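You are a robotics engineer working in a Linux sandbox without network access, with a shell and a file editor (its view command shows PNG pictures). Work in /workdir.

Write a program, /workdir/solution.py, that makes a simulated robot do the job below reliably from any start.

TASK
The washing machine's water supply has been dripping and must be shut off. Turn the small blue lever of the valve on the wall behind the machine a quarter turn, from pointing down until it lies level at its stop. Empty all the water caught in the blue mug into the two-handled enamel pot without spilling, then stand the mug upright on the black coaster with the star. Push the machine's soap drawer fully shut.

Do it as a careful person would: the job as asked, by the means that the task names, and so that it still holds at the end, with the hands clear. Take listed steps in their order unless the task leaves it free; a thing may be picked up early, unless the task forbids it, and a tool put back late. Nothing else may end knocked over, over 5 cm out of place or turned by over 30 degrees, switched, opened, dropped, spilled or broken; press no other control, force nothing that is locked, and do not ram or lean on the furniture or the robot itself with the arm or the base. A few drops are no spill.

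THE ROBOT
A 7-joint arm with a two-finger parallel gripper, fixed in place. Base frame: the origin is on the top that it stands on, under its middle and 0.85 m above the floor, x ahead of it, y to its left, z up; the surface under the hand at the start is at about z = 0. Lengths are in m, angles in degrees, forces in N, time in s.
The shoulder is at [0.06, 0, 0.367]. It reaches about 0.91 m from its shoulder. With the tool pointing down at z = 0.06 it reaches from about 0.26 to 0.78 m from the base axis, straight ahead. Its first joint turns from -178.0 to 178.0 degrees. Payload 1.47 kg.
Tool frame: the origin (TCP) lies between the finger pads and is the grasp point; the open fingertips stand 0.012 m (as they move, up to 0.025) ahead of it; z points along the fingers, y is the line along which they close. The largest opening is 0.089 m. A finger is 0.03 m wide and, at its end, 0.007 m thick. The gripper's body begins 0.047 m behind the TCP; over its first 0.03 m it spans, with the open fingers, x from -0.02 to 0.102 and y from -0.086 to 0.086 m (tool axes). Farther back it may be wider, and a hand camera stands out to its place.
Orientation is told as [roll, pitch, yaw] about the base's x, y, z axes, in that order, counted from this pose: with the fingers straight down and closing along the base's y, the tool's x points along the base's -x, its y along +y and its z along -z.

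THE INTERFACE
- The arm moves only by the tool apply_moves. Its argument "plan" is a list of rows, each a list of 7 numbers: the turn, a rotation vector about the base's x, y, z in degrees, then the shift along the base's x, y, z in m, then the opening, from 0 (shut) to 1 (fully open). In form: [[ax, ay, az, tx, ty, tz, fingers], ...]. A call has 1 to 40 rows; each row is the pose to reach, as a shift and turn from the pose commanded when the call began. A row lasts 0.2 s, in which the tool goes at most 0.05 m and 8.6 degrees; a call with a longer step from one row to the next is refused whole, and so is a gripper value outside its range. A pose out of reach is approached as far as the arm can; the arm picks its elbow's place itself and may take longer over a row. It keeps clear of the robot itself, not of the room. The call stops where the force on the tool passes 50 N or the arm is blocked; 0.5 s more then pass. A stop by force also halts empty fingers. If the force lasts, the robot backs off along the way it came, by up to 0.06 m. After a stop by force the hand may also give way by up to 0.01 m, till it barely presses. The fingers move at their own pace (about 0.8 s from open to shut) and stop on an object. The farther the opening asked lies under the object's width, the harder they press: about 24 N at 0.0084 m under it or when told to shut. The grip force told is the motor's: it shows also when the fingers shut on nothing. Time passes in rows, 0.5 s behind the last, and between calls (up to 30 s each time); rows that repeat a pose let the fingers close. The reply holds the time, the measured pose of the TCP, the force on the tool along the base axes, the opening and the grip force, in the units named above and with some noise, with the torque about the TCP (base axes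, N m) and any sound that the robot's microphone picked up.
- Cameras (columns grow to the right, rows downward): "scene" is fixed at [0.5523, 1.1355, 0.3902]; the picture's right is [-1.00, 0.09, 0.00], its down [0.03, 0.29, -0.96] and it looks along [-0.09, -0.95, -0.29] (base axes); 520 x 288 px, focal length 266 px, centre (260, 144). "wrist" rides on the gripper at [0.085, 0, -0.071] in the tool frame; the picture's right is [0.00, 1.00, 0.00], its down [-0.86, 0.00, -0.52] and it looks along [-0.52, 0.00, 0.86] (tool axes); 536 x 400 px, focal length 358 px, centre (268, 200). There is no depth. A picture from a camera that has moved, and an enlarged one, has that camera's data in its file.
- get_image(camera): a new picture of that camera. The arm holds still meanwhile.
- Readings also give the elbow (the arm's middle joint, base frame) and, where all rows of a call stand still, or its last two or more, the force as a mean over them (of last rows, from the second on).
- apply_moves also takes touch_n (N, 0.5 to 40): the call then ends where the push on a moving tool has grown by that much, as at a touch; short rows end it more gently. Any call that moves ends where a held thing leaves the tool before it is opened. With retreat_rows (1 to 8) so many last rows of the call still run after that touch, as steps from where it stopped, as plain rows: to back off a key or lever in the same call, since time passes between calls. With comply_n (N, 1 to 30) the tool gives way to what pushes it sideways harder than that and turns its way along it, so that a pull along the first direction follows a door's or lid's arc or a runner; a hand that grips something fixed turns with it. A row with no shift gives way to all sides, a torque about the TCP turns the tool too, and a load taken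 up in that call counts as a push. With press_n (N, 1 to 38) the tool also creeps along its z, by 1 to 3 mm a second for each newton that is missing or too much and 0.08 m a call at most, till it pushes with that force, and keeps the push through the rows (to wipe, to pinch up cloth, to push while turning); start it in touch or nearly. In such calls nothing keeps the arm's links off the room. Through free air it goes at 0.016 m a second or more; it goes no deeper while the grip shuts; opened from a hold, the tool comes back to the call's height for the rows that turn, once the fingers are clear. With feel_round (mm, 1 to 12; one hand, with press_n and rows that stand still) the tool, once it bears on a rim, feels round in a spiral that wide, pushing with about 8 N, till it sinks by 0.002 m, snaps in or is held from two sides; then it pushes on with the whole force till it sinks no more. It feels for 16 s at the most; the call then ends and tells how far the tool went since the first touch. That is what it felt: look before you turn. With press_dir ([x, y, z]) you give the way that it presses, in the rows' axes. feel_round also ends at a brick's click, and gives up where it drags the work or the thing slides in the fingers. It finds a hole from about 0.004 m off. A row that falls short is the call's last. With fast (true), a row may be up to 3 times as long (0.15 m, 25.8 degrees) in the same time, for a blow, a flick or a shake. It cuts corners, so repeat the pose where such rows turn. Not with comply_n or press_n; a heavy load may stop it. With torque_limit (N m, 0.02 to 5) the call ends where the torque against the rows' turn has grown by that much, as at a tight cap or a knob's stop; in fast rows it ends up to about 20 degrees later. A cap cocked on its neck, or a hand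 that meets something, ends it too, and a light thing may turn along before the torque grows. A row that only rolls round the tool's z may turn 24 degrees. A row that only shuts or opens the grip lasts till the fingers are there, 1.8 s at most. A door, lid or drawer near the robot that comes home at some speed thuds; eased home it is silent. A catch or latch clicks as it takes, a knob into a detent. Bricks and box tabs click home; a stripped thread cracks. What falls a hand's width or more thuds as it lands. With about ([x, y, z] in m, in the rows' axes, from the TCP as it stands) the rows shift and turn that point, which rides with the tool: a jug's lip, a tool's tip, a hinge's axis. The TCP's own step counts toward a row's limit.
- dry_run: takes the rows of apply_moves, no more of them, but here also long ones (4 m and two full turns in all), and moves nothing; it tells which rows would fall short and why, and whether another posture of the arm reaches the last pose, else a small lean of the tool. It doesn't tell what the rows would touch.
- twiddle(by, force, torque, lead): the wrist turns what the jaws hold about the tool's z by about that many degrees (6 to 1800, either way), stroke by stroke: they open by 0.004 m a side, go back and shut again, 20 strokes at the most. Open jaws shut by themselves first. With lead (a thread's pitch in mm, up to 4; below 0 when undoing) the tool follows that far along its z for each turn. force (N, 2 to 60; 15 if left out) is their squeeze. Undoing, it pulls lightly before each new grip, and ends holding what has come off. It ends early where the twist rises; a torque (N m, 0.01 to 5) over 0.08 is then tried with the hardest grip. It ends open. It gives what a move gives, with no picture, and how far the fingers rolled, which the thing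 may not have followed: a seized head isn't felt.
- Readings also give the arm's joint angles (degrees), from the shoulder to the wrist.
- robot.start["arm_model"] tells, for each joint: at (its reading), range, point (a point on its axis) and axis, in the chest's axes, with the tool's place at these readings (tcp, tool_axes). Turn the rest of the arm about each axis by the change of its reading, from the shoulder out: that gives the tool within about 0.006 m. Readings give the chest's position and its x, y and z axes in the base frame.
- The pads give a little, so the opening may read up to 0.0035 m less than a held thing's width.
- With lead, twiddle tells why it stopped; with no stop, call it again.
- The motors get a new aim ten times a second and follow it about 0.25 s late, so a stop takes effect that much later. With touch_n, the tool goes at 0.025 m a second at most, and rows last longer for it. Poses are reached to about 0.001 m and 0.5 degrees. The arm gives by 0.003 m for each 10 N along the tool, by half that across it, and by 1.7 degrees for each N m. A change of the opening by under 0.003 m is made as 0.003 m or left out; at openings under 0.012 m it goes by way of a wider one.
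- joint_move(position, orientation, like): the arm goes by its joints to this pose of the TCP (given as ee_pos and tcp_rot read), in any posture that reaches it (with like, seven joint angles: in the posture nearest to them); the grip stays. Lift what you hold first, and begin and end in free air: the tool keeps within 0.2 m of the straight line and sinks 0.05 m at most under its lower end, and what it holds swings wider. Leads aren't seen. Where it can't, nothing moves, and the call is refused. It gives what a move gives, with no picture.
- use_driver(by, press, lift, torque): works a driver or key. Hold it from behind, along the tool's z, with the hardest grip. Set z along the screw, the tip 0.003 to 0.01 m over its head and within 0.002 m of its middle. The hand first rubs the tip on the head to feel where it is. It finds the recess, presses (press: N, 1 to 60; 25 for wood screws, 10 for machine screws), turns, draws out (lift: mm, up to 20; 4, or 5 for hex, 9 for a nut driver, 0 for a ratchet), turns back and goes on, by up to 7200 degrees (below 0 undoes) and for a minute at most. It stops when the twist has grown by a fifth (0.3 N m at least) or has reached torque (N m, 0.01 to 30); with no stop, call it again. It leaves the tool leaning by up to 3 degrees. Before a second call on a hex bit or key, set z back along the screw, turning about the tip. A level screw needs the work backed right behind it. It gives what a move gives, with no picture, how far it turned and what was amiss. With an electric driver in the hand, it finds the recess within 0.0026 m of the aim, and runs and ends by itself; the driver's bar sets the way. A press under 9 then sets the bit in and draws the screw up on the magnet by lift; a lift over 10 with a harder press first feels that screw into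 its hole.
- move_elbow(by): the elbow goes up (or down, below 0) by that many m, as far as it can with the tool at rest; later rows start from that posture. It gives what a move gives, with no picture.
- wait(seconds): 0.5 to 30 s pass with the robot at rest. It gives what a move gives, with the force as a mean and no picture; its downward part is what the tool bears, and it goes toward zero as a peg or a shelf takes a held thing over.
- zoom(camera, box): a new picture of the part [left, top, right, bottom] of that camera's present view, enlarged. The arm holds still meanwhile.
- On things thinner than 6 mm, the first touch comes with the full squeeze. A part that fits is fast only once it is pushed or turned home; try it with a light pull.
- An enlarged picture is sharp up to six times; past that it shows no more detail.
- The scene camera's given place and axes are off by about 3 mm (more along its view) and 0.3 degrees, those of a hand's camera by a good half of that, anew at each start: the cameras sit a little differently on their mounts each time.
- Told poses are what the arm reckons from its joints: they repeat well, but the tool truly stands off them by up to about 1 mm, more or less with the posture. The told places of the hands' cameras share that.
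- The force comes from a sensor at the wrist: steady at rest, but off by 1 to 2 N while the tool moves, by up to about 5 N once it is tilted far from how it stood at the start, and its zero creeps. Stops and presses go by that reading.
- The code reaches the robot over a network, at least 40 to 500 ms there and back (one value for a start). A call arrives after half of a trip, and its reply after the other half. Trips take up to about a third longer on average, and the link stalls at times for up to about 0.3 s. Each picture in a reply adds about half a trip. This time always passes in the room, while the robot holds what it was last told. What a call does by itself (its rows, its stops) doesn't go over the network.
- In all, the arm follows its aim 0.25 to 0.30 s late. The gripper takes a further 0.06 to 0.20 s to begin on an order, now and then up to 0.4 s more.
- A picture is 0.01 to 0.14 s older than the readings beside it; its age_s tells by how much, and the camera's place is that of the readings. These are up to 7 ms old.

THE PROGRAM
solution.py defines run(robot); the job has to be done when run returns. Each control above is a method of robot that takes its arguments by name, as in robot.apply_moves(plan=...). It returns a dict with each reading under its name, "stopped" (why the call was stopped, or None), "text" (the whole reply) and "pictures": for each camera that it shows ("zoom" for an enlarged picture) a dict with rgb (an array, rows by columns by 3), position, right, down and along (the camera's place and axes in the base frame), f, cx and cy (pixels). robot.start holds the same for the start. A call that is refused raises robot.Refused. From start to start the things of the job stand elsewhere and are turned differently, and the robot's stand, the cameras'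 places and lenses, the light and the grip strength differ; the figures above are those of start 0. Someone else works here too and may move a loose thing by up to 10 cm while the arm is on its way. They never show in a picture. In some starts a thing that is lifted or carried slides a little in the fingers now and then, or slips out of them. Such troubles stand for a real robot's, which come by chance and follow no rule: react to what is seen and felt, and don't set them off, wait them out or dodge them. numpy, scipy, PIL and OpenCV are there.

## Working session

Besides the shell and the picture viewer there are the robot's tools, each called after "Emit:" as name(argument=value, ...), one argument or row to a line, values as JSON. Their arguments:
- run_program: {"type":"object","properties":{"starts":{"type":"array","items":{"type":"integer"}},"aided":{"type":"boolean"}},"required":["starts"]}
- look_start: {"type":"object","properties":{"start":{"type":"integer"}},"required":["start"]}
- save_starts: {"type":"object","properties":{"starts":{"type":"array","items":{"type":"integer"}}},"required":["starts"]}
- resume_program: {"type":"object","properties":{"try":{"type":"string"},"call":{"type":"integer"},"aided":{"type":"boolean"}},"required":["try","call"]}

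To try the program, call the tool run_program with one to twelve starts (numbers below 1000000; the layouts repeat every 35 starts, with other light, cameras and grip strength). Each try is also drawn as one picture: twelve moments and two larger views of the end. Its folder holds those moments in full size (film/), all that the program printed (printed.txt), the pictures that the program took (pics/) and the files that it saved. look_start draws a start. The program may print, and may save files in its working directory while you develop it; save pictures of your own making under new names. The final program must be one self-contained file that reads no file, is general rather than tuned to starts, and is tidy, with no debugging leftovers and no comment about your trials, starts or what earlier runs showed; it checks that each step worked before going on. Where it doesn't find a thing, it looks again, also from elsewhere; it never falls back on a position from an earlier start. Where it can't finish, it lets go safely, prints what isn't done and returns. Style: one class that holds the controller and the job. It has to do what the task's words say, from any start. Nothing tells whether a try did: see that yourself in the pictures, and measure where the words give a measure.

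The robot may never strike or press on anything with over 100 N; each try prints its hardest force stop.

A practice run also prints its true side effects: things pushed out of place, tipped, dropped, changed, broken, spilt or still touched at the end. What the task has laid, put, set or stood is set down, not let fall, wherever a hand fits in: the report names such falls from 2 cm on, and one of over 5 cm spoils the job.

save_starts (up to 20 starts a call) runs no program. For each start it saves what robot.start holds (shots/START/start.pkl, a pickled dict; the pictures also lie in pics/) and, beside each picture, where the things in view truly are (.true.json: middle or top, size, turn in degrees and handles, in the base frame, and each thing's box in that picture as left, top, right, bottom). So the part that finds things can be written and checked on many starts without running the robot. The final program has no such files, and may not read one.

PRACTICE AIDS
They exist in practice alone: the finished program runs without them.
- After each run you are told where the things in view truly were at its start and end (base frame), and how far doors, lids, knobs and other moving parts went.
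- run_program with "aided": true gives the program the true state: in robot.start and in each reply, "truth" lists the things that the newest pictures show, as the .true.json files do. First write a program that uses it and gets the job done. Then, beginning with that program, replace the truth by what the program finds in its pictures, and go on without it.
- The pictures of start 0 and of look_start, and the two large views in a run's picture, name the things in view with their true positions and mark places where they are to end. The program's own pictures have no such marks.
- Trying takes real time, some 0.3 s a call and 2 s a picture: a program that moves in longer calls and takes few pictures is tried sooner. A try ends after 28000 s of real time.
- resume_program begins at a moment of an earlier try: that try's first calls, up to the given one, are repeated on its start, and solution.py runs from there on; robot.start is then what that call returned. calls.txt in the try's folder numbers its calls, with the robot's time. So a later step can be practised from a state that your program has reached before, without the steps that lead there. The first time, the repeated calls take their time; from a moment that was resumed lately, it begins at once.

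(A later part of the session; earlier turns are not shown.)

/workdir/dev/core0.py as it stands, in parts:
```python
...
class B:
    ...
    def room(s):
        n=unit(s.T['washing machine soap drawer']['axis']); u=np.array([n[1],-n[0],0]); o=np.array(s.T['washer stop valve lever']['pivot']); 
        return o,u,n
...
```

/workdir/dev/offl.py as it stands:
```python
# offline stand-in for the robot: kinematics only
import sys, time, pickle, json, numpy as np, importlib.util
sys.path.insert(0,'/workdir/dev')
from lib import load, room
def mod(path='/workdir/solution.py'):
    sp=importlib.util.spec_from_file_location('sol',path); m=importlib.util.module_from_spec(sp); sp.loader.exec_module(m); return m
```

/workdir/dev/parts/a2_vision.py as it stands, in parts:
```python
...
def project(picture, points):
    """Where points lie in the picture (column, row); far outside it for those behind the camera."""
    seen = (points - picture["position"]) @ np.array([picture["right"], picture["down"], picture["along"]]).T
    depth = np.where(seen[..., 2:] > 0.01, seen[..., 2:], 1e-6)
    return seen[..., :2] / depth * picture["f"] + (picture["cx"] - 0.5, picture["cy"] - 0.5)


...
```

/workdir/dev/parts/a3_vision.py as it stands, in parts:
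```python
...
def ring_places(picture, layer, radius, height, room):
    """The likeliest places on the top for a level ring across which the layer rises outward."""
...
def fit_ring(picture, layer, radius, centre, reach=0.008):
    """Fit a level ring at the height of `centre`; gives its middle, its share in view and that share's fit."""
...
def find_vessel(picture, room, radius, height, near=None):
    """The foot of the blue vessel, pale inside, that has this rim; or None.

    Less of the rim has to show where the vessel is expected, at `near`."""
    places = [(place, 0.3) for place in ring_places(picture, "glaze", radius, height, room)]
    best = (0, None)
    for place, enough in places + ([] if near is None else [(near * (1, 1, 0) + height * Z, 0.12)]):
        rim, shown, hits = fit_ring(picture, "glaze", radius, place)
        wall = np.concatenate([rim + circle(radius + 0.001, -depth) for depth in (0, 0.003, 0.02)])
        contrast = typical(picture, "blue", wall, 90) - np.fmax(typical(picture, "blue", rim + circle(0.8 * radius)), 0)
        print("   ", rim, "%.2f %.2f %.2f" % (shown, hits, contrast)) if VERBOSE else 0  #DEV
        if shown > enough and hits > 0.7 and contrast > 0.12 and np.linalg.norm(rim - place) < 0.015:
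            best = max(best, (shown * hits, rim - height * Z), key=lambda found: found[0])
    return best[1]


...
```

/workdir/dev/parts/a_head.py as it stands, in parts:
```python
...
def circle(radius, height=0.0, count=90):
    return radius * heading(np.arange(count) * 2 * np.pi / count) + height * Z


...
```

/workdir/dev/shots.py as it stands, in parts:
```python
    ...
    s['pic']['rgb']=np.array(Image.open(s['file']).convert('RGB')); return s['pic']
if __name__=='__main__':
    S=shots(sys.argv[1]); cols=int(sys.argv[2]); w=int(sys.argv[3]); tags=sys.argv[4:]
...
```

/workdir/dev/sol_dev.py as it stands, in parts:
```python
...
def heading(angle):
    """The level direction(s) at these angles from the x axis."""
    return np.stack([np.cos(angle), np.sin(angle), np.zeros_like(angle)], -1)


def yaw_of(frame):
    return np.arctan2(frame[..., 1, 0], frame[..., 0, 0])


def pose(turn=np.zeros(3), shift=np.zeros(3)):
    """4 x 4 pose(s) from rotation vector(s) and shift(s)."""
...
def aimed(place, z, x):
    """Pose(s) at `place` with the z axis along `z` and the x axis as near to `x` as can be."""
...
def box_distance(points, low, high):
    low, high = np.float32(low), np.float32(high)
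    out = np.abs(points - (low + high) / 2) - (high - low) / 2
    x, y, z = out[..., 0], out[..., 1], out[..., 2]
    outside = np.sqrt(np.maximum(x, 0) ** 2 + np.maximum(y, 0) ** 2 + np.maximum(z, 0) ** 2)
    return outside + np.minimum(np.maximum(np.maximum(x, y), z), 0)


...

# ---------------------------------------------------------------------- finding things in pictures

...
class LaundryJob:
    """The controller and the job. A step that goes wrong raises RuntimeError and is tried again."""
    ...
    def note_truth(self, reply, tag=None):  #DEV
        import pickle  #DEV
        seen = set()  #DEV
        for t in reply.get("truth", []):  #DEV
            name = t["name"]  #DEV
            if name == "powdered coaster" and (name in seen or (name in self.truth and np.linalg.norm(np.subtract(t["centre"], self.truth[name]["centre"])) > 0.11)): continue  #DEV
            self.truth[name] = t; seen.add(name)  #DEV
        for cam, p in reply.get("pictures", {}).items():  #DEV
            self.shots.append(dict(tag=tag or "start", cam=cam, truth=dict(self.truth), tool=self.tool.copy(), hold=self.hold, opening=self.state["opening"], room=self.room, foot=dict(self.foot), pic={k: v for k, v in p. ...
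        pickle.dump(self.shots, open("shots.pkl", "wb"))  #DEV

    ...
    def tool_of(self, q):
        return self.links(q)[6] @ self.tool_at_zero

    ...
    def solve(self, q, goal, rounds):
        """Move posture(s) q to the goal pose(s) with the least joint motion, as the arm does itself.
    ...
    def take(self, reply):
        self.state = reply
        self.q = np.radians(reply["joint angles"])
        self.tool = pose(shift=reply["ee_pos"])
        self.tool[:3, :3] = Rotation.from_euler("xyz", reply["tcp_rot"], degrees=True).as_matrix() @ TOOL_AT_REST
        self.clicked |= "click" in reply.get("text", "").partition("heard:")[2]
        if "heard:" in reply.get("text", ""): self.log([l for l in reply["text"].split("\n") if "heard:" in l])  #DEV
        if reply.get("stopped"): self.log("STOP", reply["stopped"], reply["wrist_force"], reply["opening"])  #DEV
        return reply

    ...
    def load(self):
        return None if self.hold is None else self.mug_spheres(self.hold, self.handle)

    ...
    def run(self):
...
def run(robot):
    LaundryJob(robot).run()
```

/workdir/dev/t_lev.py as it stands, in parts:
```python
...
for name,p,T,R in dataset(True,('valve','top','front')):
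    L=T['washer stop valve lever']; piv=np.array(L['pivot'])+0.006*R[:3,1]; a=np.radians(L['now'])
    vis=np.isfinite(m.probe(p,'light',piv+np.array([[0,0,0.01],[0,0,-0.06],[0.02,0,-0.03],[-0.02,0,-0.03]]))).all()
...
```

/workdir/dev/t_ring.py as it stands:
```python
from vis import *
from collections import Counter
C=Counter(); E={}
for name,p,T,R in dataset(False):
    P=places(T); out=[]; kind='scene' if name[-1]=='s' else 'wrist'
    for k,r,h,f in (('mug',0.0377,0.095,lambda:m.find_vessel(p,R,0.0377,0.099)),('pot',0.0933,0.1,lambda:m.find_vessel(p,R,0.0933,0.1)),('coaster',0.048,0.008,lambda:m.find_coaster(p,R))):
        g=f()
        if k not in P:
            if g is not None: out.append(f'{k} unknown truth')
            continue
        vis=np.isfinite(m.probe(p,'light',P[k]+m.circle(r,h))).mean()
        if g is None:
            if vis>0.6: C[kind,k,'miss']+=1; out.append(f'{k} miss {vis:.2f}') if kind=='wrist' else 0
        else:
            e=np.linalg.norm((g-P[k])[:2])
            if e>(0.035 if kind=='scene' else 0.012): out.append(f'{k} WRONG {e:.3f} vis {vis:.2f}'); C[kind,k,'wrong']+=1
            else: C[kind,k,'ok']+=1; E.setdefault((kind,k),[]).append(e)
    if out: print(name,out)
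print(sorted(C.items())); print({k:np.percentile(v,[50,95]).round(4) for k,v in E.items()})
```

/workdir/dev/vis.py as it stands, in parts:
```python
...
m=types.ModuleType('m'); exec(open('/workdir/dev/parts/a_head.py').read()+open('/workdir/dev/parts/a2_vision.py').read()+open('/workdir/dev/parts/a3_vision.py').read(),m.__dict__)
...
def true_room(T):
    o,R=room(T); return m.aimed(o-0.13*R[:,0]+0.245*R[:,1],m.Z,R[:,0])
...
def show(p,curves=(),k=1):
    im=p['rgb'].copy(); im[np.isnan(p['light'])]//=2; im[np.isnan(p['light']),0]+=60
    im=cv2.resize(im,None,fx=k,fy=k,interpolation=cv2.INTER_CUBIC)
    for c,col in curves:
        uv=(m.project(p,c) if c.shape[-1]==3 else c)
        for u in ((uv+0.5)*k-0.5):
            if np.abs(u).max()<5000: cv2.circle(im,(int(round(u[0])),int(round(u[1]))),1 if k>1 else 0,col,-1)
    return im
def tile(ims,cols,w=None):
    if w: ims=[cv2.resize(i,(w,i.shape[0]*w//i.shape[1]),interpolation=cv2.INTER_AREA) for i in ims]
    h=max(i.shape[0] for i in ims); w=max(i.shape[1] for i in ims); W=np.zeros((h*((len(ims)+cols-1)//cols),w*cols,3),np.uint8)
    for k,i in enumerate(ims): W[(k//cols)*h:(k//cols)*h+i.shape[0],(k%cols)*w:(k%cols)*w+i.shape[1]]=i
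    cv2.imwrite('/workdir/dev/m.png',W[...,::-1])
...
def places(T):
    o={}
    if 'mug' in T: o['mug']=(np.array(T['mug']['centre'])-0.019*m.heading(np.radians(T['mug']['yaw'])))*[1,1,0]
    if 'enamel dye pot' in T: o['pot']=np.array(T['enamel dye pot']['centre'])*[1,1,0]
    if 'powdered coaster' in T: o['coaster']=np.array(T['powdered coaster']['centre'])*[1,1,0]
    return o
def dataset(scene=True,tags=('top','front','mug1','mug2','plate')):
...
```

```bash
            raise RuntimeError("the arm was stopped while it carried the mug")

    def check_grip(self):
        if self.hold is not None and self.state["opening"] < 2 * MUG_R - 0.007:
            self.let_go()
            raise RuntimeError("the mug has slipped out of the fingers")

    def let_go(self):
        """Open the fingers and draw them back from the mug."""
        frame = self.held_frame()
        self.foot["mug"] = np.minimum(frame[:3, 3], (np.inf, np.inf, COASTER_H))
        self.yaw["mug"], self.hold = yaw_of(frame) + self.handle, None
        self.set_grip(1.0)
        self.glide([self.aim @ pose(shift=-STAND_OFF * Z)], speed=0.05)

    def measure_hold(self):
        """See how the mug lies in the fingers now; gives the height of its water or floor, if that shows."""
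        for _ in range(2):
            frame, level = fit_held_mug(self.picture(past_mug=False), self.held_frame())
            if frame is not None:
                change = np.linalg.inv(self.held_frame()) @ frame  #DEV
                self.log("hold", len(self.shots) - 1, change[:3, 3], np.degrees(turn_between(np.eye(4), change)).round(1), level, self.state["opening"])  #DEV
                self.hold = np.linalg.inv(frame) @ self.tool
                return level
        raise RuntimeError("the mug is not to be seen in the fingers")

    def pick_up(self):
        self.set_grip(1.0)
        for name in ("coaster", "pot", "mug"):
            self.locate(name)
        plans = self.try_grasps()
        for _ in range(12):
            if (plans[:, -2] > 0.018).sum() < 5:
                plans = np.concatenate([plans, self.try_grasps()])
        best = self.go_to_best(plans[:, :7], plans[:, -2], plans[:, -1]) if len(plans) else None
        if best is None:
            raise RuntimeError("the arm finds no way to take the mug")
        pitch, yaw, self.pour_draws = plans[best, 7], plans[best, 8], plans[best, 9:17]
        self.log("pitch", np.degrees(pitch).round(), "handle", np.degrees(wrap(self.yaw["mug"] - yaw)).round())  #DEV
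        planned, planned_yaw = dict(self.foot), self.yaw["mug"]
        if ("mug" not in self.notice(self.picture(), "mug")
                or any(np.linalg.norm(self.foot[name] - planned[name]) > 0.014 for name in ("mug", "pot"))
                or abs(wrap(self.yaw["mug"] - planned_yaw)) > 0.25):
            raise RuntimeError("the mug or the pot was moved")
        hold, frame = self.grasp(pitch), pose(Z * yaw, self.foot["mug"])
        ready = frame @ hold @ pose(shift=-STAND_OFF * Z)
        if self.glide([ready, frame @ hold], speed=0.04, touch_n=6):
            seen, _ = fit_held_mug(self.picture(past_mug=False), frame)
            self.log("between", None if seen is None else (np.linalg.inv(frame) @ seen @ (0, 0, MUG_H, 1))[:3] - MUG_H * Z)  #DEV
            if seen is not None and np.linalg.norm((seen - frame) @ (0, 0, MUG_H, 1)) < 0.008:
                self.set_grip(0.7)
                self.log("gripped", self.state["opening"], self.state["finger_force"])  #DEV
                if abs(self.state["opening"] - 2 * MUG_R) < 0.003:
                    self.hold, self.handle = hold, wrap(self.yaw["mug"] - yaw)
                    self.taken_from = self.foot.pop("mug")
                    self.carry([pose(shift=0.012 * Z) @ frame], speed=0.03)
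                    self.measure_hold()
                    return
                self.set_grip(1.0)
        self.glide([ready], speed=0.05)
        raise RuntimeError("the fingers did not get round the mug")

    def set_down(self, place):
        """Stand the mug at a place, feeling for the support, and let go of it."""
        above, goals = self.standings(place, 1200)
        _, _, _, hold, handle = self.as_held(len(goals))
        best = self.bring_mug(above, then=lambda q, score: self.try_standing(q, score, goals, hold, handle))
        if best is None:
            raise RuntimeError("the arm finds no way to set the mug down")
        self.measure_hold()
        self.carry([above[best], pose(shift=0.008 * Z) @ goals[best]], speed=0.03)
        self.measure_hold()
        self.carry([pose(shift=0.005 * Z) @ goals[best]], speed=0.02)
        hanging = self.force()[2]
        for height in np.arange(0.0035, -0.017, -0.0015):
            self.carry([pose(shift=height * Z) @ goals[best]], speed=0.01)
            borne = self.force()[2] - hanging
            self.log("down %.4f %.1f" % (height, borne))  #DEV
            if borne > 3:
                self.let_go()
                return
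        self.carry([above[best]], speed=0.03)
        raise RuntimeError("nothing bears the mug")

    def go_over_pot(self):
        """Carry the mug to where it can be tipped; gives the mug frames of the pour."""
        best = None
        for _ in range(10):
            draws = self.rng.random((1200, 8))
            draws[:500] = np.clip(self.pour_draws + self.rng.normal(size=(500, 8)) * np.linspace(0, 0.15, 500)[:, None], 0, 1)
            score, ways, cost = self.try_pour(*self.as_held(len(draws)), draws)
            i = np.argmax(np.where(score > LEAST, score - cost, -1))
            if score[i] > LEAST and (best is None or score[i] > best[0]):
                best, self.pour_draws = (score[i], ways[i]), draws[i]
            if best is not None and best[0] > 0.016:
                break
        if best is None:
            self.set_down(self.taken_from)
            raise RuntimeError("the arm can't tip the mug over the pot with this hold")
        self.log("pour plan", best[0], self.pour_draws.round(2))  #DEV
        self.carry(best[1])

    def pour(self):
        """Tip the mug over the pot, once the pot is seen to be under it, and bring it upright again."""
        for _ in range(4):
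            self.go_over_pot()
            planned = self.foot["pot"]
            self.measure_hold()
            seen = "pot" in self.notice(self.picture())
            if not seen:
                self.locate("pot")
            elif np.linalg.norm(self.foot["pot"] - planned) < 0.02:
                break
        else:
            raise RuntimeError("the pot is not to be seen under the mug")
        way, _ = self.pour_way(self.hold, np.array(self.handle), self.pour_draws, np.linspace(0, FULL_TILT, 24))
        path = [frame @ self.hold for frame in way]
        if self.glide(path, spin=12):
            self.take(self.robot.wait(seconds=2.5))
        tilts = [np.linalg.norm(turn_between(self.tool, knot)) for knot in path]
        self.glide(path[np.argmin(tilts)::-1], spin=28)

    def empty_mug(self):
        if self.hold is None:
            self.pick_up()
        self.pour()
        level = self.measure_hold()
        if level is not None and level > MUG_FLOOR + 0.005:
            raise RuntimeError("there is still water in the mug")
        self.emptied = True

    def mug_is_on_coaster(self):
        """Look at the mug from above, and from the side at the coaster's edge under it."""
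        self.locate("mug")
        foot = self.foot["mug"]
        for _ in range(3):
            side = Z + 1.1 * unit(self.room[:3, 1] * 0.7 - unit(foot) * 0.5 + heading(self.rng.uniform(-np.pi, np.pi)))
            picture = self.look_at(foot + 0.02 * Z, side, 0.27, 0.3)
            if picture is not None:
                if "coaster" in self.notice(picture) and np.linalg.norm(self.foot["coaster"] - foot) > COASTER_R:
                    return False
                found = find_coaster(develop(picture, [mug_outline(pose(shift=self.foot["mug"]))]), self.room, foot)
                self.log("under", len(self.shots) - 1, found, foot)  #DEV
                if found is not None:
                    self.foot["coaster"] = found
                    return np.linalg.norm((found - self.foot["mug"])[:2]) < 0.011
        self.locate("coaster")
        return False

    def stand_mug(self):
        if self.hold is None:
            if self.mug_is_on_coaster():
                return
            self.pick_up()
        self.locate("coaster")
        self.set_down(self.foot["coaster"] + COASTER_H * Z)
        if not self.mug_is_on_coaster():
            raise RuntimeError("the mug does not stand on the middle of the coaster")

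    # ------------------------------------------------------------------ the drawer

    def see_open_drawer(self, places):
        """Look down along the machine's front at these places along the wall, till the open drawer shows."""
        for x in places:
            picture = self.look_at((self.room @ (x, TOP_DEPTH / 2 + 0.06, -PANEL_DROP, 1))[:3],
                                   Z + 0.1 * self.room[:3, 1] - 0.2 * self.room[:3, 0], 0.38)
            found = None if picture is None else find_drawer(picture, self.room)
            self.log("drawer", len(self.shots) - 1, None if found is None else self.to_room(found))  #DEV
            if found is not None:
                self.drawer = found
                return True
        return False

    def shut_drawer(self):
        along, out = self.room[:3, 0], self.room[:3, 1]
        if self.drawer is None and not self.see_open_drawer([0.15, -0.15, 0.0, 0.2, -0.2, 0.1]):
            raise RuntimeError("the soap drawer is not to be seen")
        self.set_grip(0.0)
        count, travel = 2000, self.to_room(self.drawer)[1] - TOP_DEPTH / 2
        slant = self.rng.uniform((0.7, 0), 1.3, (count, 2))
        pointing = unit(-Z - slant[:, :1] * out + slant[:, 1:] * along)
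        tips = self.drawer - 0.03 * Z + self.rng.uniform(-0.04, 0.02, (count, 1)) * along
        touch = aimed(tips - 0.025 * pointing, pointing, out + 0.3 * self.rng.normal(size=(count, 3)))
        corners = carried(touch, np.array([(x, y, 0.025) for x in (-0.015, 0.015) for y in (-0.007, 0.007)]))
        touch[:, :3, 3] -= ((corners - self.drawer) @ out).min(1)[:, None] * out
        start, home = pose(shift=0.03 * out) @ touch, pose(shift=-travel * out) @ touch
        ready = pose(shift=0.08 * Z) @ start
        q, score = self.clear_postures(ready)
        _, score = self.rehearse(q, score, between(ready, start, 2) + between(start, home, 4),
                                 SHUT_HAND[SHUT_HAND[:, 2] < -0.04], ignore=("drawer",))
        best = self.go_to_best(q, score, 0.02 * pointing @ out)
        if best is None:
            raise RuntimeError("the arm finds no clear way to the soap drawer")
        self.clicked, push, short = False, 0.0, np.inf
        if self.glide([start[best]], touch_n=8):
            free = self.force()
            for depth in np.r_[-0.012, np.arange(-0.006, 0.045, 0.003)]:
                moving = self.glide([pose(shift=-depth * out) @ home[best]], speed=0.03)
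                push, short = (self.force() - free) @ out, (self.tool - home[best])[:3, 3] @ out
                self.log("push %.3f %.1f N short %.4f" % (depth, push, short), self.clicked)  #DEV
                if not moving or push > (12 if self.clicked else 38):
                    break
        away = pose(shift=0.03 * out) @ self.tool
        self.glide([away, pose(shift=0.08 * Z) @ away], speed=0.06)
        self.set_grip(1.0)
        if self.see_open_drawer([self.to_room(self.drawer)[0]]) or push < 12 or short > 0.012:
            raise RuntimeError("the soap drawer is not fully shut")

    # ------------------------------------------------------------------ the job

    def review(self):
        """See that the mug and the lever are still as they were left, and end with the hand clear."""
        self.stand_mug()
        self.shut_valve()

    def give_up(self):
        """Stand a held mug back where it was, or else on the nearest free place."""
        places = grid(self.room, TOP_WIDTH / 2 - 0.08, TOP_DEPTH / 2 - 0.08, 0.07).reshape(-1, 3)
        things = [self.foot[name] for name in ("pot", "coaster")]
        free = [p for p in places if all(np.linalg.norm(p - foot) > 0.16 for foot in things)]
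        for place in [self.taken_from] + sorted(free, key=lambda p: np.linalg.norm(p - self.tool[:3, 3])):
            if self.hold is not None:
                with contextlib.suppress(RuntimeError, self.robot.Refused):
                    self.set_down(place)

    def run(self):
        steps = {"find the washing machine": self.survey, "shut the valve": self.shut_valve,
                 "empty the mug into the pot": self.empty_mug, "stand the mug on the coaster": self.stand_mug,
                 "shut the soap drawer": self.shut_drawer, "see that all still holds": self.review}
        for done, step in enumerate(steps.values()):
            for _ in range(5):
                try:
                    step()
                    break
                except (RuntimeError, self.robot.Refused) as error:
                    trouble = error
                    self.log("TROUBLE", repr(error)); print("!", error)  #DEV
            else:
                if self.hold is not None:
                    self.give_up()
                print(f"Not done: {'; '.join(list(steps)[done:])}. Reason: {trouble}.")
                return
        print("Done.")


def run(robot):
    LaundryJob(robot).run()
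E
sed -i 's/^import cv2$/import contextlib\nimport warnings\n\nimport cv2/' a_head.py
cat > ../mk.sh <<'E'
#!/bin/bash
cd /workdir/dev/parts; cat a_head.py a2_vision.py a3_vision.py b_init.py c_arm.py d_move.py e_see.py f_job.py > /workdir/dev/sol_dev.py
if [ "$1" = final ]; then grep -v '#DEV$' /workdir/dev/sol_dev.py | cat -s > /tmp/s.py; python3 - <<'P'
import re
s=open('/workdir/dev/sol_dev.py').read()
s=''.join(l for l in s.splitlines(True) if not l.rstrip().endswith('#DEV'))
s=re.sub(r'\n{4,}','\n\n\n',s); s=re.sub(r'\n{3,}(    \S)',r'\n\n\1',s)
open('/workdir/solution.py','w').write(s)
P
else cp /workdir/dev/sol_dev.py /workdir/solution.py; fi
E
tail -c 200 a3_vision.py; printf '\n\n' >> a3_vision.py; cd ..; ./mk.sh; python3 -c "import ast;ast.parse(open('/workdir/solution.py').read())"; sed -i 's/find_vessel(p,R,0.0377,0.095)/find_vessel(p,R,0.0377,0.099)/' t_ring.py; OMP_NUM_THREADS=1 python3 t_ring.py
```

```text
 %.2f" % score[i], (points[i] - room[:3, 3]) @ room[:3, :3], np.array([p[i] for p in parts]).round(1)) if VERBOSE else 0  #DEV
    return points[i] if score[i] > 0.7 else None


VERBOSE = False  #DEV
1w ['mug miss 1.00']
0/9top2 ['mug miss 1.00']
32/2top1 ['pot miss 0.63']
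32/9top2 ['pot miss 0.87']
[(('wrist', 'coaster', 'ok'), 39), (('wrist', 'mug', 'miss'), 2), (('wrist', 'mug', 'ok'), 53), (('wrist', 'pot', 'miss'), 2), (('wrist', 'pot', 'ok'), 47)]
{('wrist', 'mug'): array([0.0029, 0.0058]), ('wrist', 'pot'): array([0.0026, 0.0046]), ('wrist', 'coaster'): array([0.0031, 0.0061])}
```

```bash
cd /workdir/dev; cat > t_v.py <<'E'
from vis import *
m.VERBOSE=True
for name,p,T,R in dataset(False):
    if name in ('1w','0/9top2'): print(name,places(T)['mug']); m.find_vessel(p,R,0.0377,0.099)
    if name in ('32/2top1','32/9top2'): print(name,places(T)['pot']); m.find_vessel(p,R,m.POT_RIM,0.1)
E
python3 t_v.py
```

```text
1w [0.3237 0.0246 0.    ]
    [ 0.2738 -0.2582  0.099 ] 0.69 1.00 -0.03
    [0.3207 0.0205 0.099 ] 1.00 0.67 0.33
    [0.2557 0.0508 0.099 ] 0.52 0.40 0.47
    [ 0.5286 -0.0478  0.099 ] 1.00 0.00 0.02
    [ 0.5246 -0.0724  0.099 ] 1.00 0.19 0.21
0/9top2 [0.3316 0.1946 0.    ]
    [0.4745 0.0095 0.099 ] 0.70 1.00 -0.03
    [0.3337 0.1991 0.099 ] 1.00 0.62 0.46
    [0.5967 0.3733 0.099 ] 0.73 0.30 0.12
    [0.2805 0.2534 0.099 ] 0.38 0.41 0.51
    [0.5306 0.1925 0.099 ] 1.00 0.21 0.11
32/2top1 [0.402 0.353 0.   ]
    [0.4054 0.3544 0.1   ] 0.63 1.00 0.09
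    [0.345  0.1454 0.1   ] 0.91 0.15 0.01
    [0.2871 0.2052 0.1   ] 0.76 0.15 0.01
    [0.5707 0.2053 0.1   ] 1.00 0.14 0.01
    [0.5618 0.1576 0.1   ] 1.00 0.16 0.00
32/9top2 [0.402 0.353 0.   ]
    [0.4034 0.3534 0.1   ] 0.87 1.00 0.08
    [0.3442 0.1733 0.1   ] 0.89 0.19 0.05
    [0.3614 0.1557 0.1   ] 1.00 0.14 0.00
    [0.4078 0.1094 0.1   ] 1.00 0.14 0.00
    [0.2485 0.2452 0.1   ] 0.49 0.14 0.06
```

```bash
cd /workdir/dev; cat > t_v.py <<'E'
from vis import *
ims=[]
for name,p,T,R in dataset(False):
    if name in ('1w','0/9top2'):
        c=m.ring_places(p,'glaze',0.0377,0.099,R); t=places(T)['mug']; c=min(c,key=lambda x:np.linalg.norm(x-t))
        for reach in (0.008,0.003):
            r,a,b=m.fit_ring(p,'glaze',0.0377,c,reach); print(c,r,a,b)
        u=m.project(p,c).astype(int)*5; im=show(p,[(c+m.circle(0.0377),(255,0,0)),(r+m.circle(0.0377),(0,255,0))],5); ims.append(im[max(u[1]-300,0):u[1]+300,max(u[0]-300,0):u[0]+300])
tile(ims,2)
E
python3 t_v.py
```

```text
[0.321 0.02  0.099] [0.3207 0.0205 0.099 ] 1.0 0.6666666666666666
[0.321 0.02  0.099] [0.3207 0.0205 0.099 ] 1.0 0.6666666666666666
[0.333  0.2002 0.099 ] [0.3337 0.1991 0.099 ] 1.0 0.6222222222222222
[0.333  0.2002 0.099 ] [0.3337 0.1991 0.099 ] 1.0 0.6222222222222222
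```

View /workdir/dev/m.png

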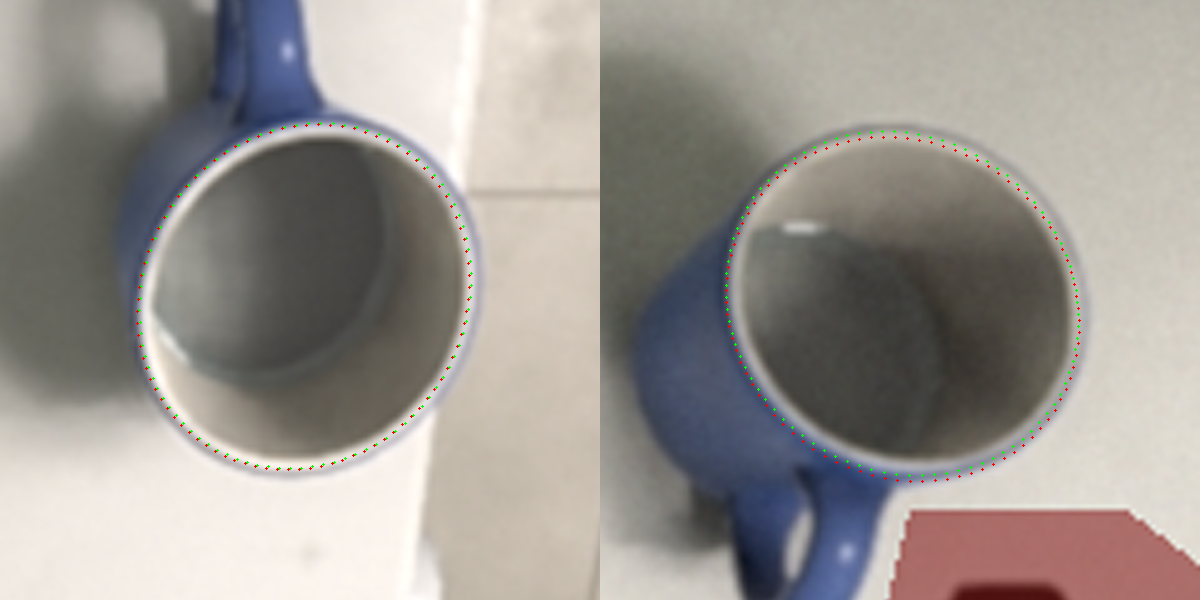

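```bash
cd /workdir/dev; sed -i 's/hits > 0.7 and contrast > 0.12 and/hits > 0.8 - 0.25 * shown and contrast > 0.04 and/' parts/a3_vision.py; ./mk.sh; OMP_NUM_THREADS=1 python3 t_ring.py
cat > fake.py <<'E'
# kinematic stand-in for the robot and its eyes, to try the planning offline
from offl import *
import os, re, traceback
from scipy.spatial.transform import Rotation
class Fake:
    class Refused(Exception): pass
    def __init__(s,m,st,jig=0):
        d,T=load(st%40); s.m=m; s.T=T; s.start=d; s.state={k:v for k,v in d.items() if k!='pictures'}
        s.q=np.radians(d['joint angles']); o,R=room(T); s.room=m.aimed(o-0.13*R[:,0]+0.252*R[:,1],m.Z,R[:,0])
        s.yaw={'mug':np.radians(T['mug']['yaw']),'pot':np.radians(T['enamel dye pot']['yaw'])}
        s.foot={'mug':(np.array(T['mug']['centre'])-0.019*m.heading(s.yaw['mug']))*[1,1,0],'pot':np.array(T['enamel dye pot']['centre'])*[1,1,0]}
        if 'powdered coaster' in T: s.foot['coaster']=np.array(T['powdered coaster']['centre'])*[1,1,0]
        rng=np.random.default_rng(st); rad={'mug':0.06,'pot':0.125,'coaster':0.05}
        if jig:
            for _ in range(1000):
                n=rng.choice(list(s.foot)); p=s.foot[n]+rng.uniform(0.05,0.1)*m.heading(np.array(rng.uniform(0,7))); r=(p-s.room[:3,3])@s.room[:3,:3]
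                if abs(r[0])<0.3-rad[n]*0.8 and abs(r[1])<0.275-rad[n]*0.8 and all(np.linalg.norm(p-f)>rad[n]+rad[k] for k,f in s.foot.items() if k!=n) and m.box_distance(p+0.05*m.Z,(-0.145,-0.135,0),(0.14,0.217,0.1))>rad[n]+0.02: s.foot[n]=p; break
        s.pivot=np.array(T['washer stop valve lever']['pivot'])+0.006*R[:,1]; s.lever=0; s.open=0.089; s.hold=None; s.drawer=True; s.calls=0; s.pics=0; s.jh=0
    def tool(s): return s.j.tool_of(s.q)
    def reply(s):
        t=s.tool(); s.calls+=1; f=np.zeros(3)
        if s.hold is not None and (t@np.linalg.inv(s.hold))[2,3]<0.007: f[2]=5
        r=(t[:3,3]-s.room[:3,3])@s.room[:3,:3]
        if s.open<0.01 and r[2]<0 and r[1]<0.285: f=s.room[:3,1]*40; s.drawer=False
        if s.open<0.01 and np.linalg.norm(t[:3,3]-s.pivot)<0.07 and t[2,3]>s.pivot[2]-0.022: s.lever=np.pi/2; f[2]=45
        return dict(s.state,**{'joint angles':np.degrees(s.q).tolist(),'ee_pos':t[:3,3].tolist(),'tcp_rot':Rotation.from_matrix(t[:3,:3]@s.m.TOOL_AT_REST).as_euler('xyz',degrees=True).tolist(),'stopped':None,'opening':s.open,'wrist_force':f})
    def apply_moves(s,plan,**k):
        m=s.m; t=s.tool(); last=np.zeros(6); assert len(plan)<=40
        for r in plan:
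            r=np.array(r); assert np.linalg.norm(r[3:6]-last[3:])<0.05 and np.linalg.norm(r[:3]-last[:3])<8.6; last=r[:6]
            g=m.pose(np.radians(r[:3]))@t; g[:3,3]=t[:3,3]+r[3:6]; s.q,e=s.j.solve(s.q,g,4)
        s.open=0.078 if r[6]==0.7 else r[6]*0.089
        if r[6]==0.7 and s.hold is None:
            s.hold=np.linalg.inv(m.pose(m.Z*s.yaw['mug'],s.foot['mug']))@s.tool()
        if r[6]==1 and s.hold is not None:
            F=s.tool()@np.linalg.inv(s.hold); s.foot['mug']=F[:3,3]; s.yaw['mug']=m.yaw_of(F); s.hold=None
        return s.reply()
    def joint_move(s,position,orientation,like): s.q=np.radians(like); s.jh+=s.hold is not None; return s.reply()
    def wait(s,seconds): return s.reply()
    def get_image(s,camera):
        c=s.tool()@s.m.CAMERA_IN_TOOL; s.pics+=1
        return dict(pictures={camera:dict(position=c[:3,3],right=c[:3,0],down=c[:3,1],along=c[:3,2],f=358,cx=268,cy=200)})
    def patch(s):
        m=s.m
        def vis(p,pts):
            u=m.project(p,pts); ok=(u>0).all(-1)&(u<(536,400)).all(-1)&~((u[:,1]>250)&(abs(u[:,0]-268)>120))
            if s.hold is not None: ok&=np.hypot(u[:,0]-268,u[:,1]-285)>160
            return ok.mean()
        m.develop=lambda p,h=():p; m.find_top=lambda *a:s.room
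        def vessel(p,room,r,h,near=None):
            n='pot' if r>0.05 else 'mug'
            return s.foot[n]*[1,1,0] if vis(p,s.foot[n]+m.circle(r,h))>(0.12 if near is not None else 0.4) else None
        m.find_vessel=vessel
        m.find_coaster=lambda p,room,under=None: s.foot['coaster'] if vis(p,s.foot['coaster']+m.circle(0.048))>0.6 and (under is not None)==(s.hold is None and np.linalg.norm(s.foot['mug']-s.foot['coaster'])<0.02) else None
        m.find_mug_handle=lambda p,f:s.yaw['mug']; m.find_pot_handles=lambda p,f:s.yaw['pot']
        m.fit_held_mug=lambda p,f:(f,None)
        m.find_lever=lambda p,*a:(s.pivot,s.lever) if vis(p,s.pivot+m.circle(0.02))>0.9 else None
        m.find_drawer=lambda p,r:(s.room@(0.186,0.375,-0.025,1))[:3] if s.drawer else None
if __name__=='__main__':
    import io,contextlib
    for st in map(int,sys.argv[1:]):
        m=mod('/workdir/dev/sol_dev.py'); f=Fake(m,st,st>=40); m.LaundryJob.note_truth=lambda *a:None; j=m.LaundryJob(f); f.j=j; L=[]; f.patch()
        j.log=lambda *a: L.append(a)
        t=time.time(); o=io.StringIO()
        if 'coaster' not in f.foot: print(st,'no coaster'); continue
        with contextlib.redirect_stdout(o):
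            try: j.run()
            except Exception as e: print(traceback.format_exc())
        g=lambda k:[a[1:] for a in L if a[0]==k]
        print(st,o.getvalue().strip().replace('\n',' '),'%.0fs c%d p%d jh%d'%(time.time()-t,f.calls,f.pics,f.jh),'G',g('grasps')[0][0] if g('grasps') else 0,'P',[int(a[0]) for a in g('pours')],'S',[int(a[0]) for a in g('places')],'pitch',[(int(a[0]),int(a[2])) for a in g('pitch')],'pour',['%.3f'%a[0] for a in g('pour plan')],'carry',' '.join('%d:%.3f'%a for a in g('carry')),'noway',len(g('no way')),flush=True)
        if os.environ.get('V'):
            for a in L: print(*a)
E
export OMP_NUM_THREADS=1; (python3 -W ignore fake.py $(seq 0 17) > /tmp/a.txt &  python3 -W ignore fake.py $(seq 18 34) > /tmp/b.txt; wait); cat /tmp/a.txt /tmp/b.txt | cut -c1-400
```

```text
[(('wrist', 'coaster', 'ok'), 39), (('wrist', 'mug', 'ok'), 55), (('wrist', 'pot', 'ok'), 49)]
{('wrist', 'mug'): array([0.003 , 0.0058]), ('wrist', 'pot'): array([0.0026, 0.0045]), ('wrist', 'coaster'): array([0.0031, 0.0061])}
0 Done. 6s c97 p25 jh0 G 123 P [69] S [248] pitch [(50, 179)] pour ['0.022'] carry 71:0.022 195:0.033 noway 0
1 Done. 5s c95 p25 jh0 G 261 P [232] S [118] pitch [(31, -28)] pour ['0.022'] carry 38:0.022 188:0.027 noway 0
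2 ! the pot is not to be seen under the mug ! the pot is not to be seen under the mug ! the pot is not to be seen under the mug ! the pot is not to be seen under the mug Done. 28s c154 p79 jh0 G 176 P [19] S [206] pitch [(26, 9)] pour ['0.022', '0.022', '0.022', '0.022', '0.022', '0.022', '0.022', '0.022', '0.022', '0.022', '0.022', '0.022', '0.022', '0.022', '0.022', '0.022', '0.022', '0.022', '0
3 ! the pot is not to be seen under the mug ! the pot is not to be seen under the mug ! the pot is not to be seen under the mug ! the pot is not to be seen under the mug ! the pot is not to be seen under the mug Not done: empty the mug into the pot; stand the mug on the coaster; shut the soap drawer; see that all still holds. Reason: the pot is not to be seen under the mug. 43s c713 p110 jh0 G 231
4 Done. 6s c108 p25 jh0 G 406 P [117] S [186] pitch [(33, -43)] pour ['0.022'] carry 87:0.022 255:0.020 noway 0
5 Done. 5s c108 p25 jh0 G 132 P [94] S [231] pitch [(58, -145)] pour ['0.022'] carry 81:0.022 34:0.035 noway 0
6 Done. 5s c104 p25 jh0 G 195 P [245] S [221] pitch [(60, -36)] pour ['0.022'] carry 95:0.022 267:0.035 noway 0
7 Done. 5s c104 p29 jh0 G 249 P [153] S [178] pitch [(47, -11)] pour ['0.022'] carry 70:0.022 196:0.035 noway 0
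8 Done. 4s c104 p25 jh0 G 175 P [66] S [187] pitch [(32, 21)] pour ['0.022'] carry 57:0.022 250:0.035 noway 0
9 Done. 6s c103 p25 jh0 G 154 P [70] S [156] pitch [(52, -164)] pour ['0.022'] carry 58:0.022 16:0.027 noway 0
10 Done. 6s c118 p29 jh0 G 59 P [98] S [275] pitch [(59, -173)] pour ['0.022'] carry 40:0.022 424:0.035 noway 0
11 ! the pot is not to be seen under the mug ! the pot is not to be seen under the mug ! the pot is not to be seen under the mug ! the pot is not to be seen under the mug ! the pot is not to be seen under the mug Not done: empty the mug into the pot; stand the mug on the coaster; shut the soap drawer; see that all still holds. Reason: the pot is not to be seen under the mug. 45s c937 p124 jh0 G 21
12 ! the arm finds no way to take the mug ! the arm finds no way to take the mug ! the arm finds no way to take the mug ! the arm finds no way to take the mug ! the arm finds no way to take the mug Not done: empty the mug into the pot; stand the mug on the coaster; shut the soap drawer; see that all still holds. Reason: the arm finds no way to take the mug. 82s c69 p22 jh0 G 248 P [142, 146, 128, 
13 Done. 5s c96 p25 jh0 G 112 P [171] S [114] pitch [(51, 159)] pour ['0.022'] carry 70:0.022 58:0.014 noway 0
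14 Done. 6s c103 p25 jh0 G 174 P [211] S [275] pitch [(53, -162)] pour ['0.022'] carry 114:0.022 267:0.035 noway 0
15 Done. 6s c111 p25 jh0 G 205 P [126] S [181] pitch [(46, -3)] pour ['0.022'] carry 86:0.022 132:0.035 noway 0
16 Done. 7s c130 p25 jh7 G 20 P [97] S [53] pitch [(55, -156)] pour ['0.022'] carry 82:0.022 0:-0.003 0:-0.005 noway 0
17 Done. 6s c109 p25 jh0 G 128 P [112] S [251] pitch [(56, -177)] pour ['0.022'] carry 107:0.022 123:0.035 noway 0
18 Done. 5s c124 p25 jh0 G 93 P [113] S [257] pitch [(35, 45)] pour ['0.022'] carry 2:0.012 2:0.009 noway 0
19 Done. 6s c96 p25 jh0 G 119 P [143] S [293] pitch [(58, -143)] pour ['0.022'] carry 136:0.022 216:0.035 noway 0
20 Done. 5s c103 p25 jh0 G 246 P [90] S [255] pitch [(51, -8)] pour ['0.022'] carry 151:0.022 238:0.035 noway 0
21 Done. 5s c108 p29 jh0 G 192 P [51] S [137] pitch [(41, -49)] pour ['0.022'] carry 66:0.022 209:0.035 noway 0
22 Done. 5s c100 p25 jh0 G 222 P [86] S [165] pitch [(35, -1)] pour ['0.022'] carry 67:0.022 167:0.034 noway 0
23 ! the mug does not stand on the middle of the coaster Done. 6s c128 p28 jh0 G 200 P [119] S [270] pitch [(55, -158)] pour ['0.022'] carry 102:0.022 434:0.035 noway 0
24 ! the pot is not to be seen under the mug ! the pot is not to be seen under the mug ! the pot is not to be seen under the mug ! the pot is not to be seen under the mug ! the pot is not to be seen under the mug Not done: empty the mug into the pot; stand the mug on the coaster; shut the soap drawer; see that all still holds. Reason: the pot is not to be seen under the mug. 42s c776 p118 jh0 G 31
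25 Done. 7s c110 p25 jh0 G 208 P [214] S [231] pitch [(50, -160)] pour ['0.022'] carry 108:0.022 343:0.035 noway 0
26 Done. 8s c132 p29 jh0 G 86 P [229] S [175] pitch [(49, 156)] pour ['0.022'] carry 122:0.022 15:0.032 noway 0
27 Done. 5s c124 p25 jh0 G 114 P [24] S [192] pitch [(60, -178)] pour ['0.022'] carry 180:0.022 434:0.020 noway 0
28 Done. 5s c99 p25 jh0 G 118 P [34] S [159] pitch [(60, 141)] pour ['0.022'] carry 104:0.022 138:0.035 noway 0
29 Done. 7s c141 p28 jh13 G 49 P [293] S [156] pitch [(56, -151)] pour ['0.022'] carry 98:0.022 0:-0.003 0:-0.024 noway 0
30 Done. 6s c111 p29 jh0 G 43 P [128] S [370] pitch [(48, 175)] pour ['0.022'] carry 62:0.022 232:0.019 noway 1
31 ! the pot is not to be seen under the mug ! the pot is not to be seen under the mug ! the pot is not to be seen under the mug ! the pot is not to be seen under the mug ! the pot is not to be seen under the mug Not done: empty the mug into the pot; stand the mug on the coaster; shut the soap drawer; see that all still holds. Reason: the pot is not to be seen under the mug. 45s c1011 p128 jh0 G 2
32 Done. 16s c117 p25 jh0 G 145 P [7, 3, 6, 2, 3, 0, 4, 2, 3, 4, 2, 2, 3] S [4, 0, 1, 5, 3, 7, 0, 0, 2, 0, 10, 7] pitch [(31, 5)] pour ['0.022'] carry 24:0.022 5:0.016 noway 0
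33 Done. 9s c133 p29 jh0 G 12 P [7, 8] S [189, 180] pitch [(50, -161)] pour ['0.022'] carry 109:0.022 202:0.033 noway 0
34 ! the coaster is not to be seen standing on the machine Done. 7s c151 p38 jh0 G 74 P [23] S [135] pitch [(52, -157)] pour ['0.022'] carry 88:0.022 7:0.019 noway 0
```

```bash
cd /workdir/dev; ls parts; grep -E "^(12|32) " /tmp/a.txt /tmp/b.txt | sed 's/.*Reason//' | cut -c1-700; python3 - <<'E'
from vis import *
for s in range(35):
    d,T=load(s); R=true_room(T); R=m.pose(shift=0.007*R[:3,1])@R; P=places(T); f=lambda p:((p-R[:3,3])@R[:3,:3])[:2].round(2)
    if s in (12,32,33,18,13,16): print(s,'base',f(np.zeros(3)),'yaw',np.degrees(m.yaw_of(R)).round(),{k:((v-R[:3,3])@R[:3,:3])[:2].round(3) for k,v in P.items()},'pivot',f(np.array(T['washer stop valve lever']['pivot'])))
E
```

```text
a2_vision.py
a3_vision.py
a_head.py
b_init.py
c_arm.py
d_move.py
e_see.py
f_job.py
: the arm finds no way to take the mug. 82s c69 p22 jh0 G 248 P [142, 146, 128, 113, 104, 112, 124, 101, 137, 114, 135, 143, 133, 67, 91, 74, 65, 55, 55, 62, 69, 68, 67, 64, 66, 60, 60, 55, 60, 72, 81, 67, 71, 65, 60, 51, 73, 57, 50, 56, 39, 42, 68, 47, 58, 40, 66, 39, 63, 55, 57, 46, 69, 38, 72, 67, 53, 60, 53, 41, 69, 76, 49, 57, 46] S [0, 0, 0, 0, 0, 0, 0, 0, 0, 0, 0, 0, 0, 0, 0, 0, 0, 0, 0, 0, 0, 0, 0, 0, 0, 0, 0, 0, 0, 0, 0, 0, 0, 0, 0, 0, 0, 0, 0, 0, 0, 0, 0, 0, 0, 0, 0, 0, 0, 0, 0, 0, 0, 0, 0, 0, 0, 0, 0, 0, 0, 0, 0, 0, 0] pitch [] pour [] carry  noway 5
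/tmp/b.txt:32 Done. 16s c117 p25 jh0 G 145 P [7, 3, 6, 2, 3, 0, 4, 2, 3, 4, 2, 2, 3] S [4, 0, 1, 5, 3, 7, 0, 0, 2, 0, 10, 7] pitch [(31, 5)] pour ['0.022'] carry 24:0.022 5:0.016 noway 0
12 base [-0.55  0.19] yaw 0.0 {'mug': array([-0.202,  0.232]), 'pot': array([0.192, 0.08 ]), 'coaster': array([ 0.149, -0.236])} pivot [ 0.13 -0.25]
13 base [-0.45  0.19] yaw 45.0 {'mug': array([-0.043,  0.02 ]), 'pot': array([0.206, 0.07 ]), 'coaster': array([ 0.141, -0.161])} pivot [ 0.13 -0.25]
16 base [-0.45  0.19] yaw 45.0 {'mug': array([-0.173, -0.059]), 'pot': array([0.109, 0.056]), 'coaster': array([ 0.044, -0.207])} pivot [ 0.13 -0.25]
18 base [-0.45  0.19] yaw 45.0 {'mug': array([0.038, 0.041]), 'pot': array([0.199, 0.07 ]), 'coaster': array([-0.154,  0.024])} pivot [ 0.13 -0.25]
32 base [-0.5   0.19] yaw 45.0 {'mug': array([-0.208,  0.171]), 'pot': array([0.034, 0.155]), 'coaster': array([ 0.081, -0.227])} pivot [ 0.13 -0.25]
33 base [-0.45  0.14] yaw 45.0 {'mug': array([-0.171,  0.174]), 'pot': array([0.201, 0.051]), 'coaster': array([-0.084, -0.141])} pivot [ 0.13 -0.25]
```

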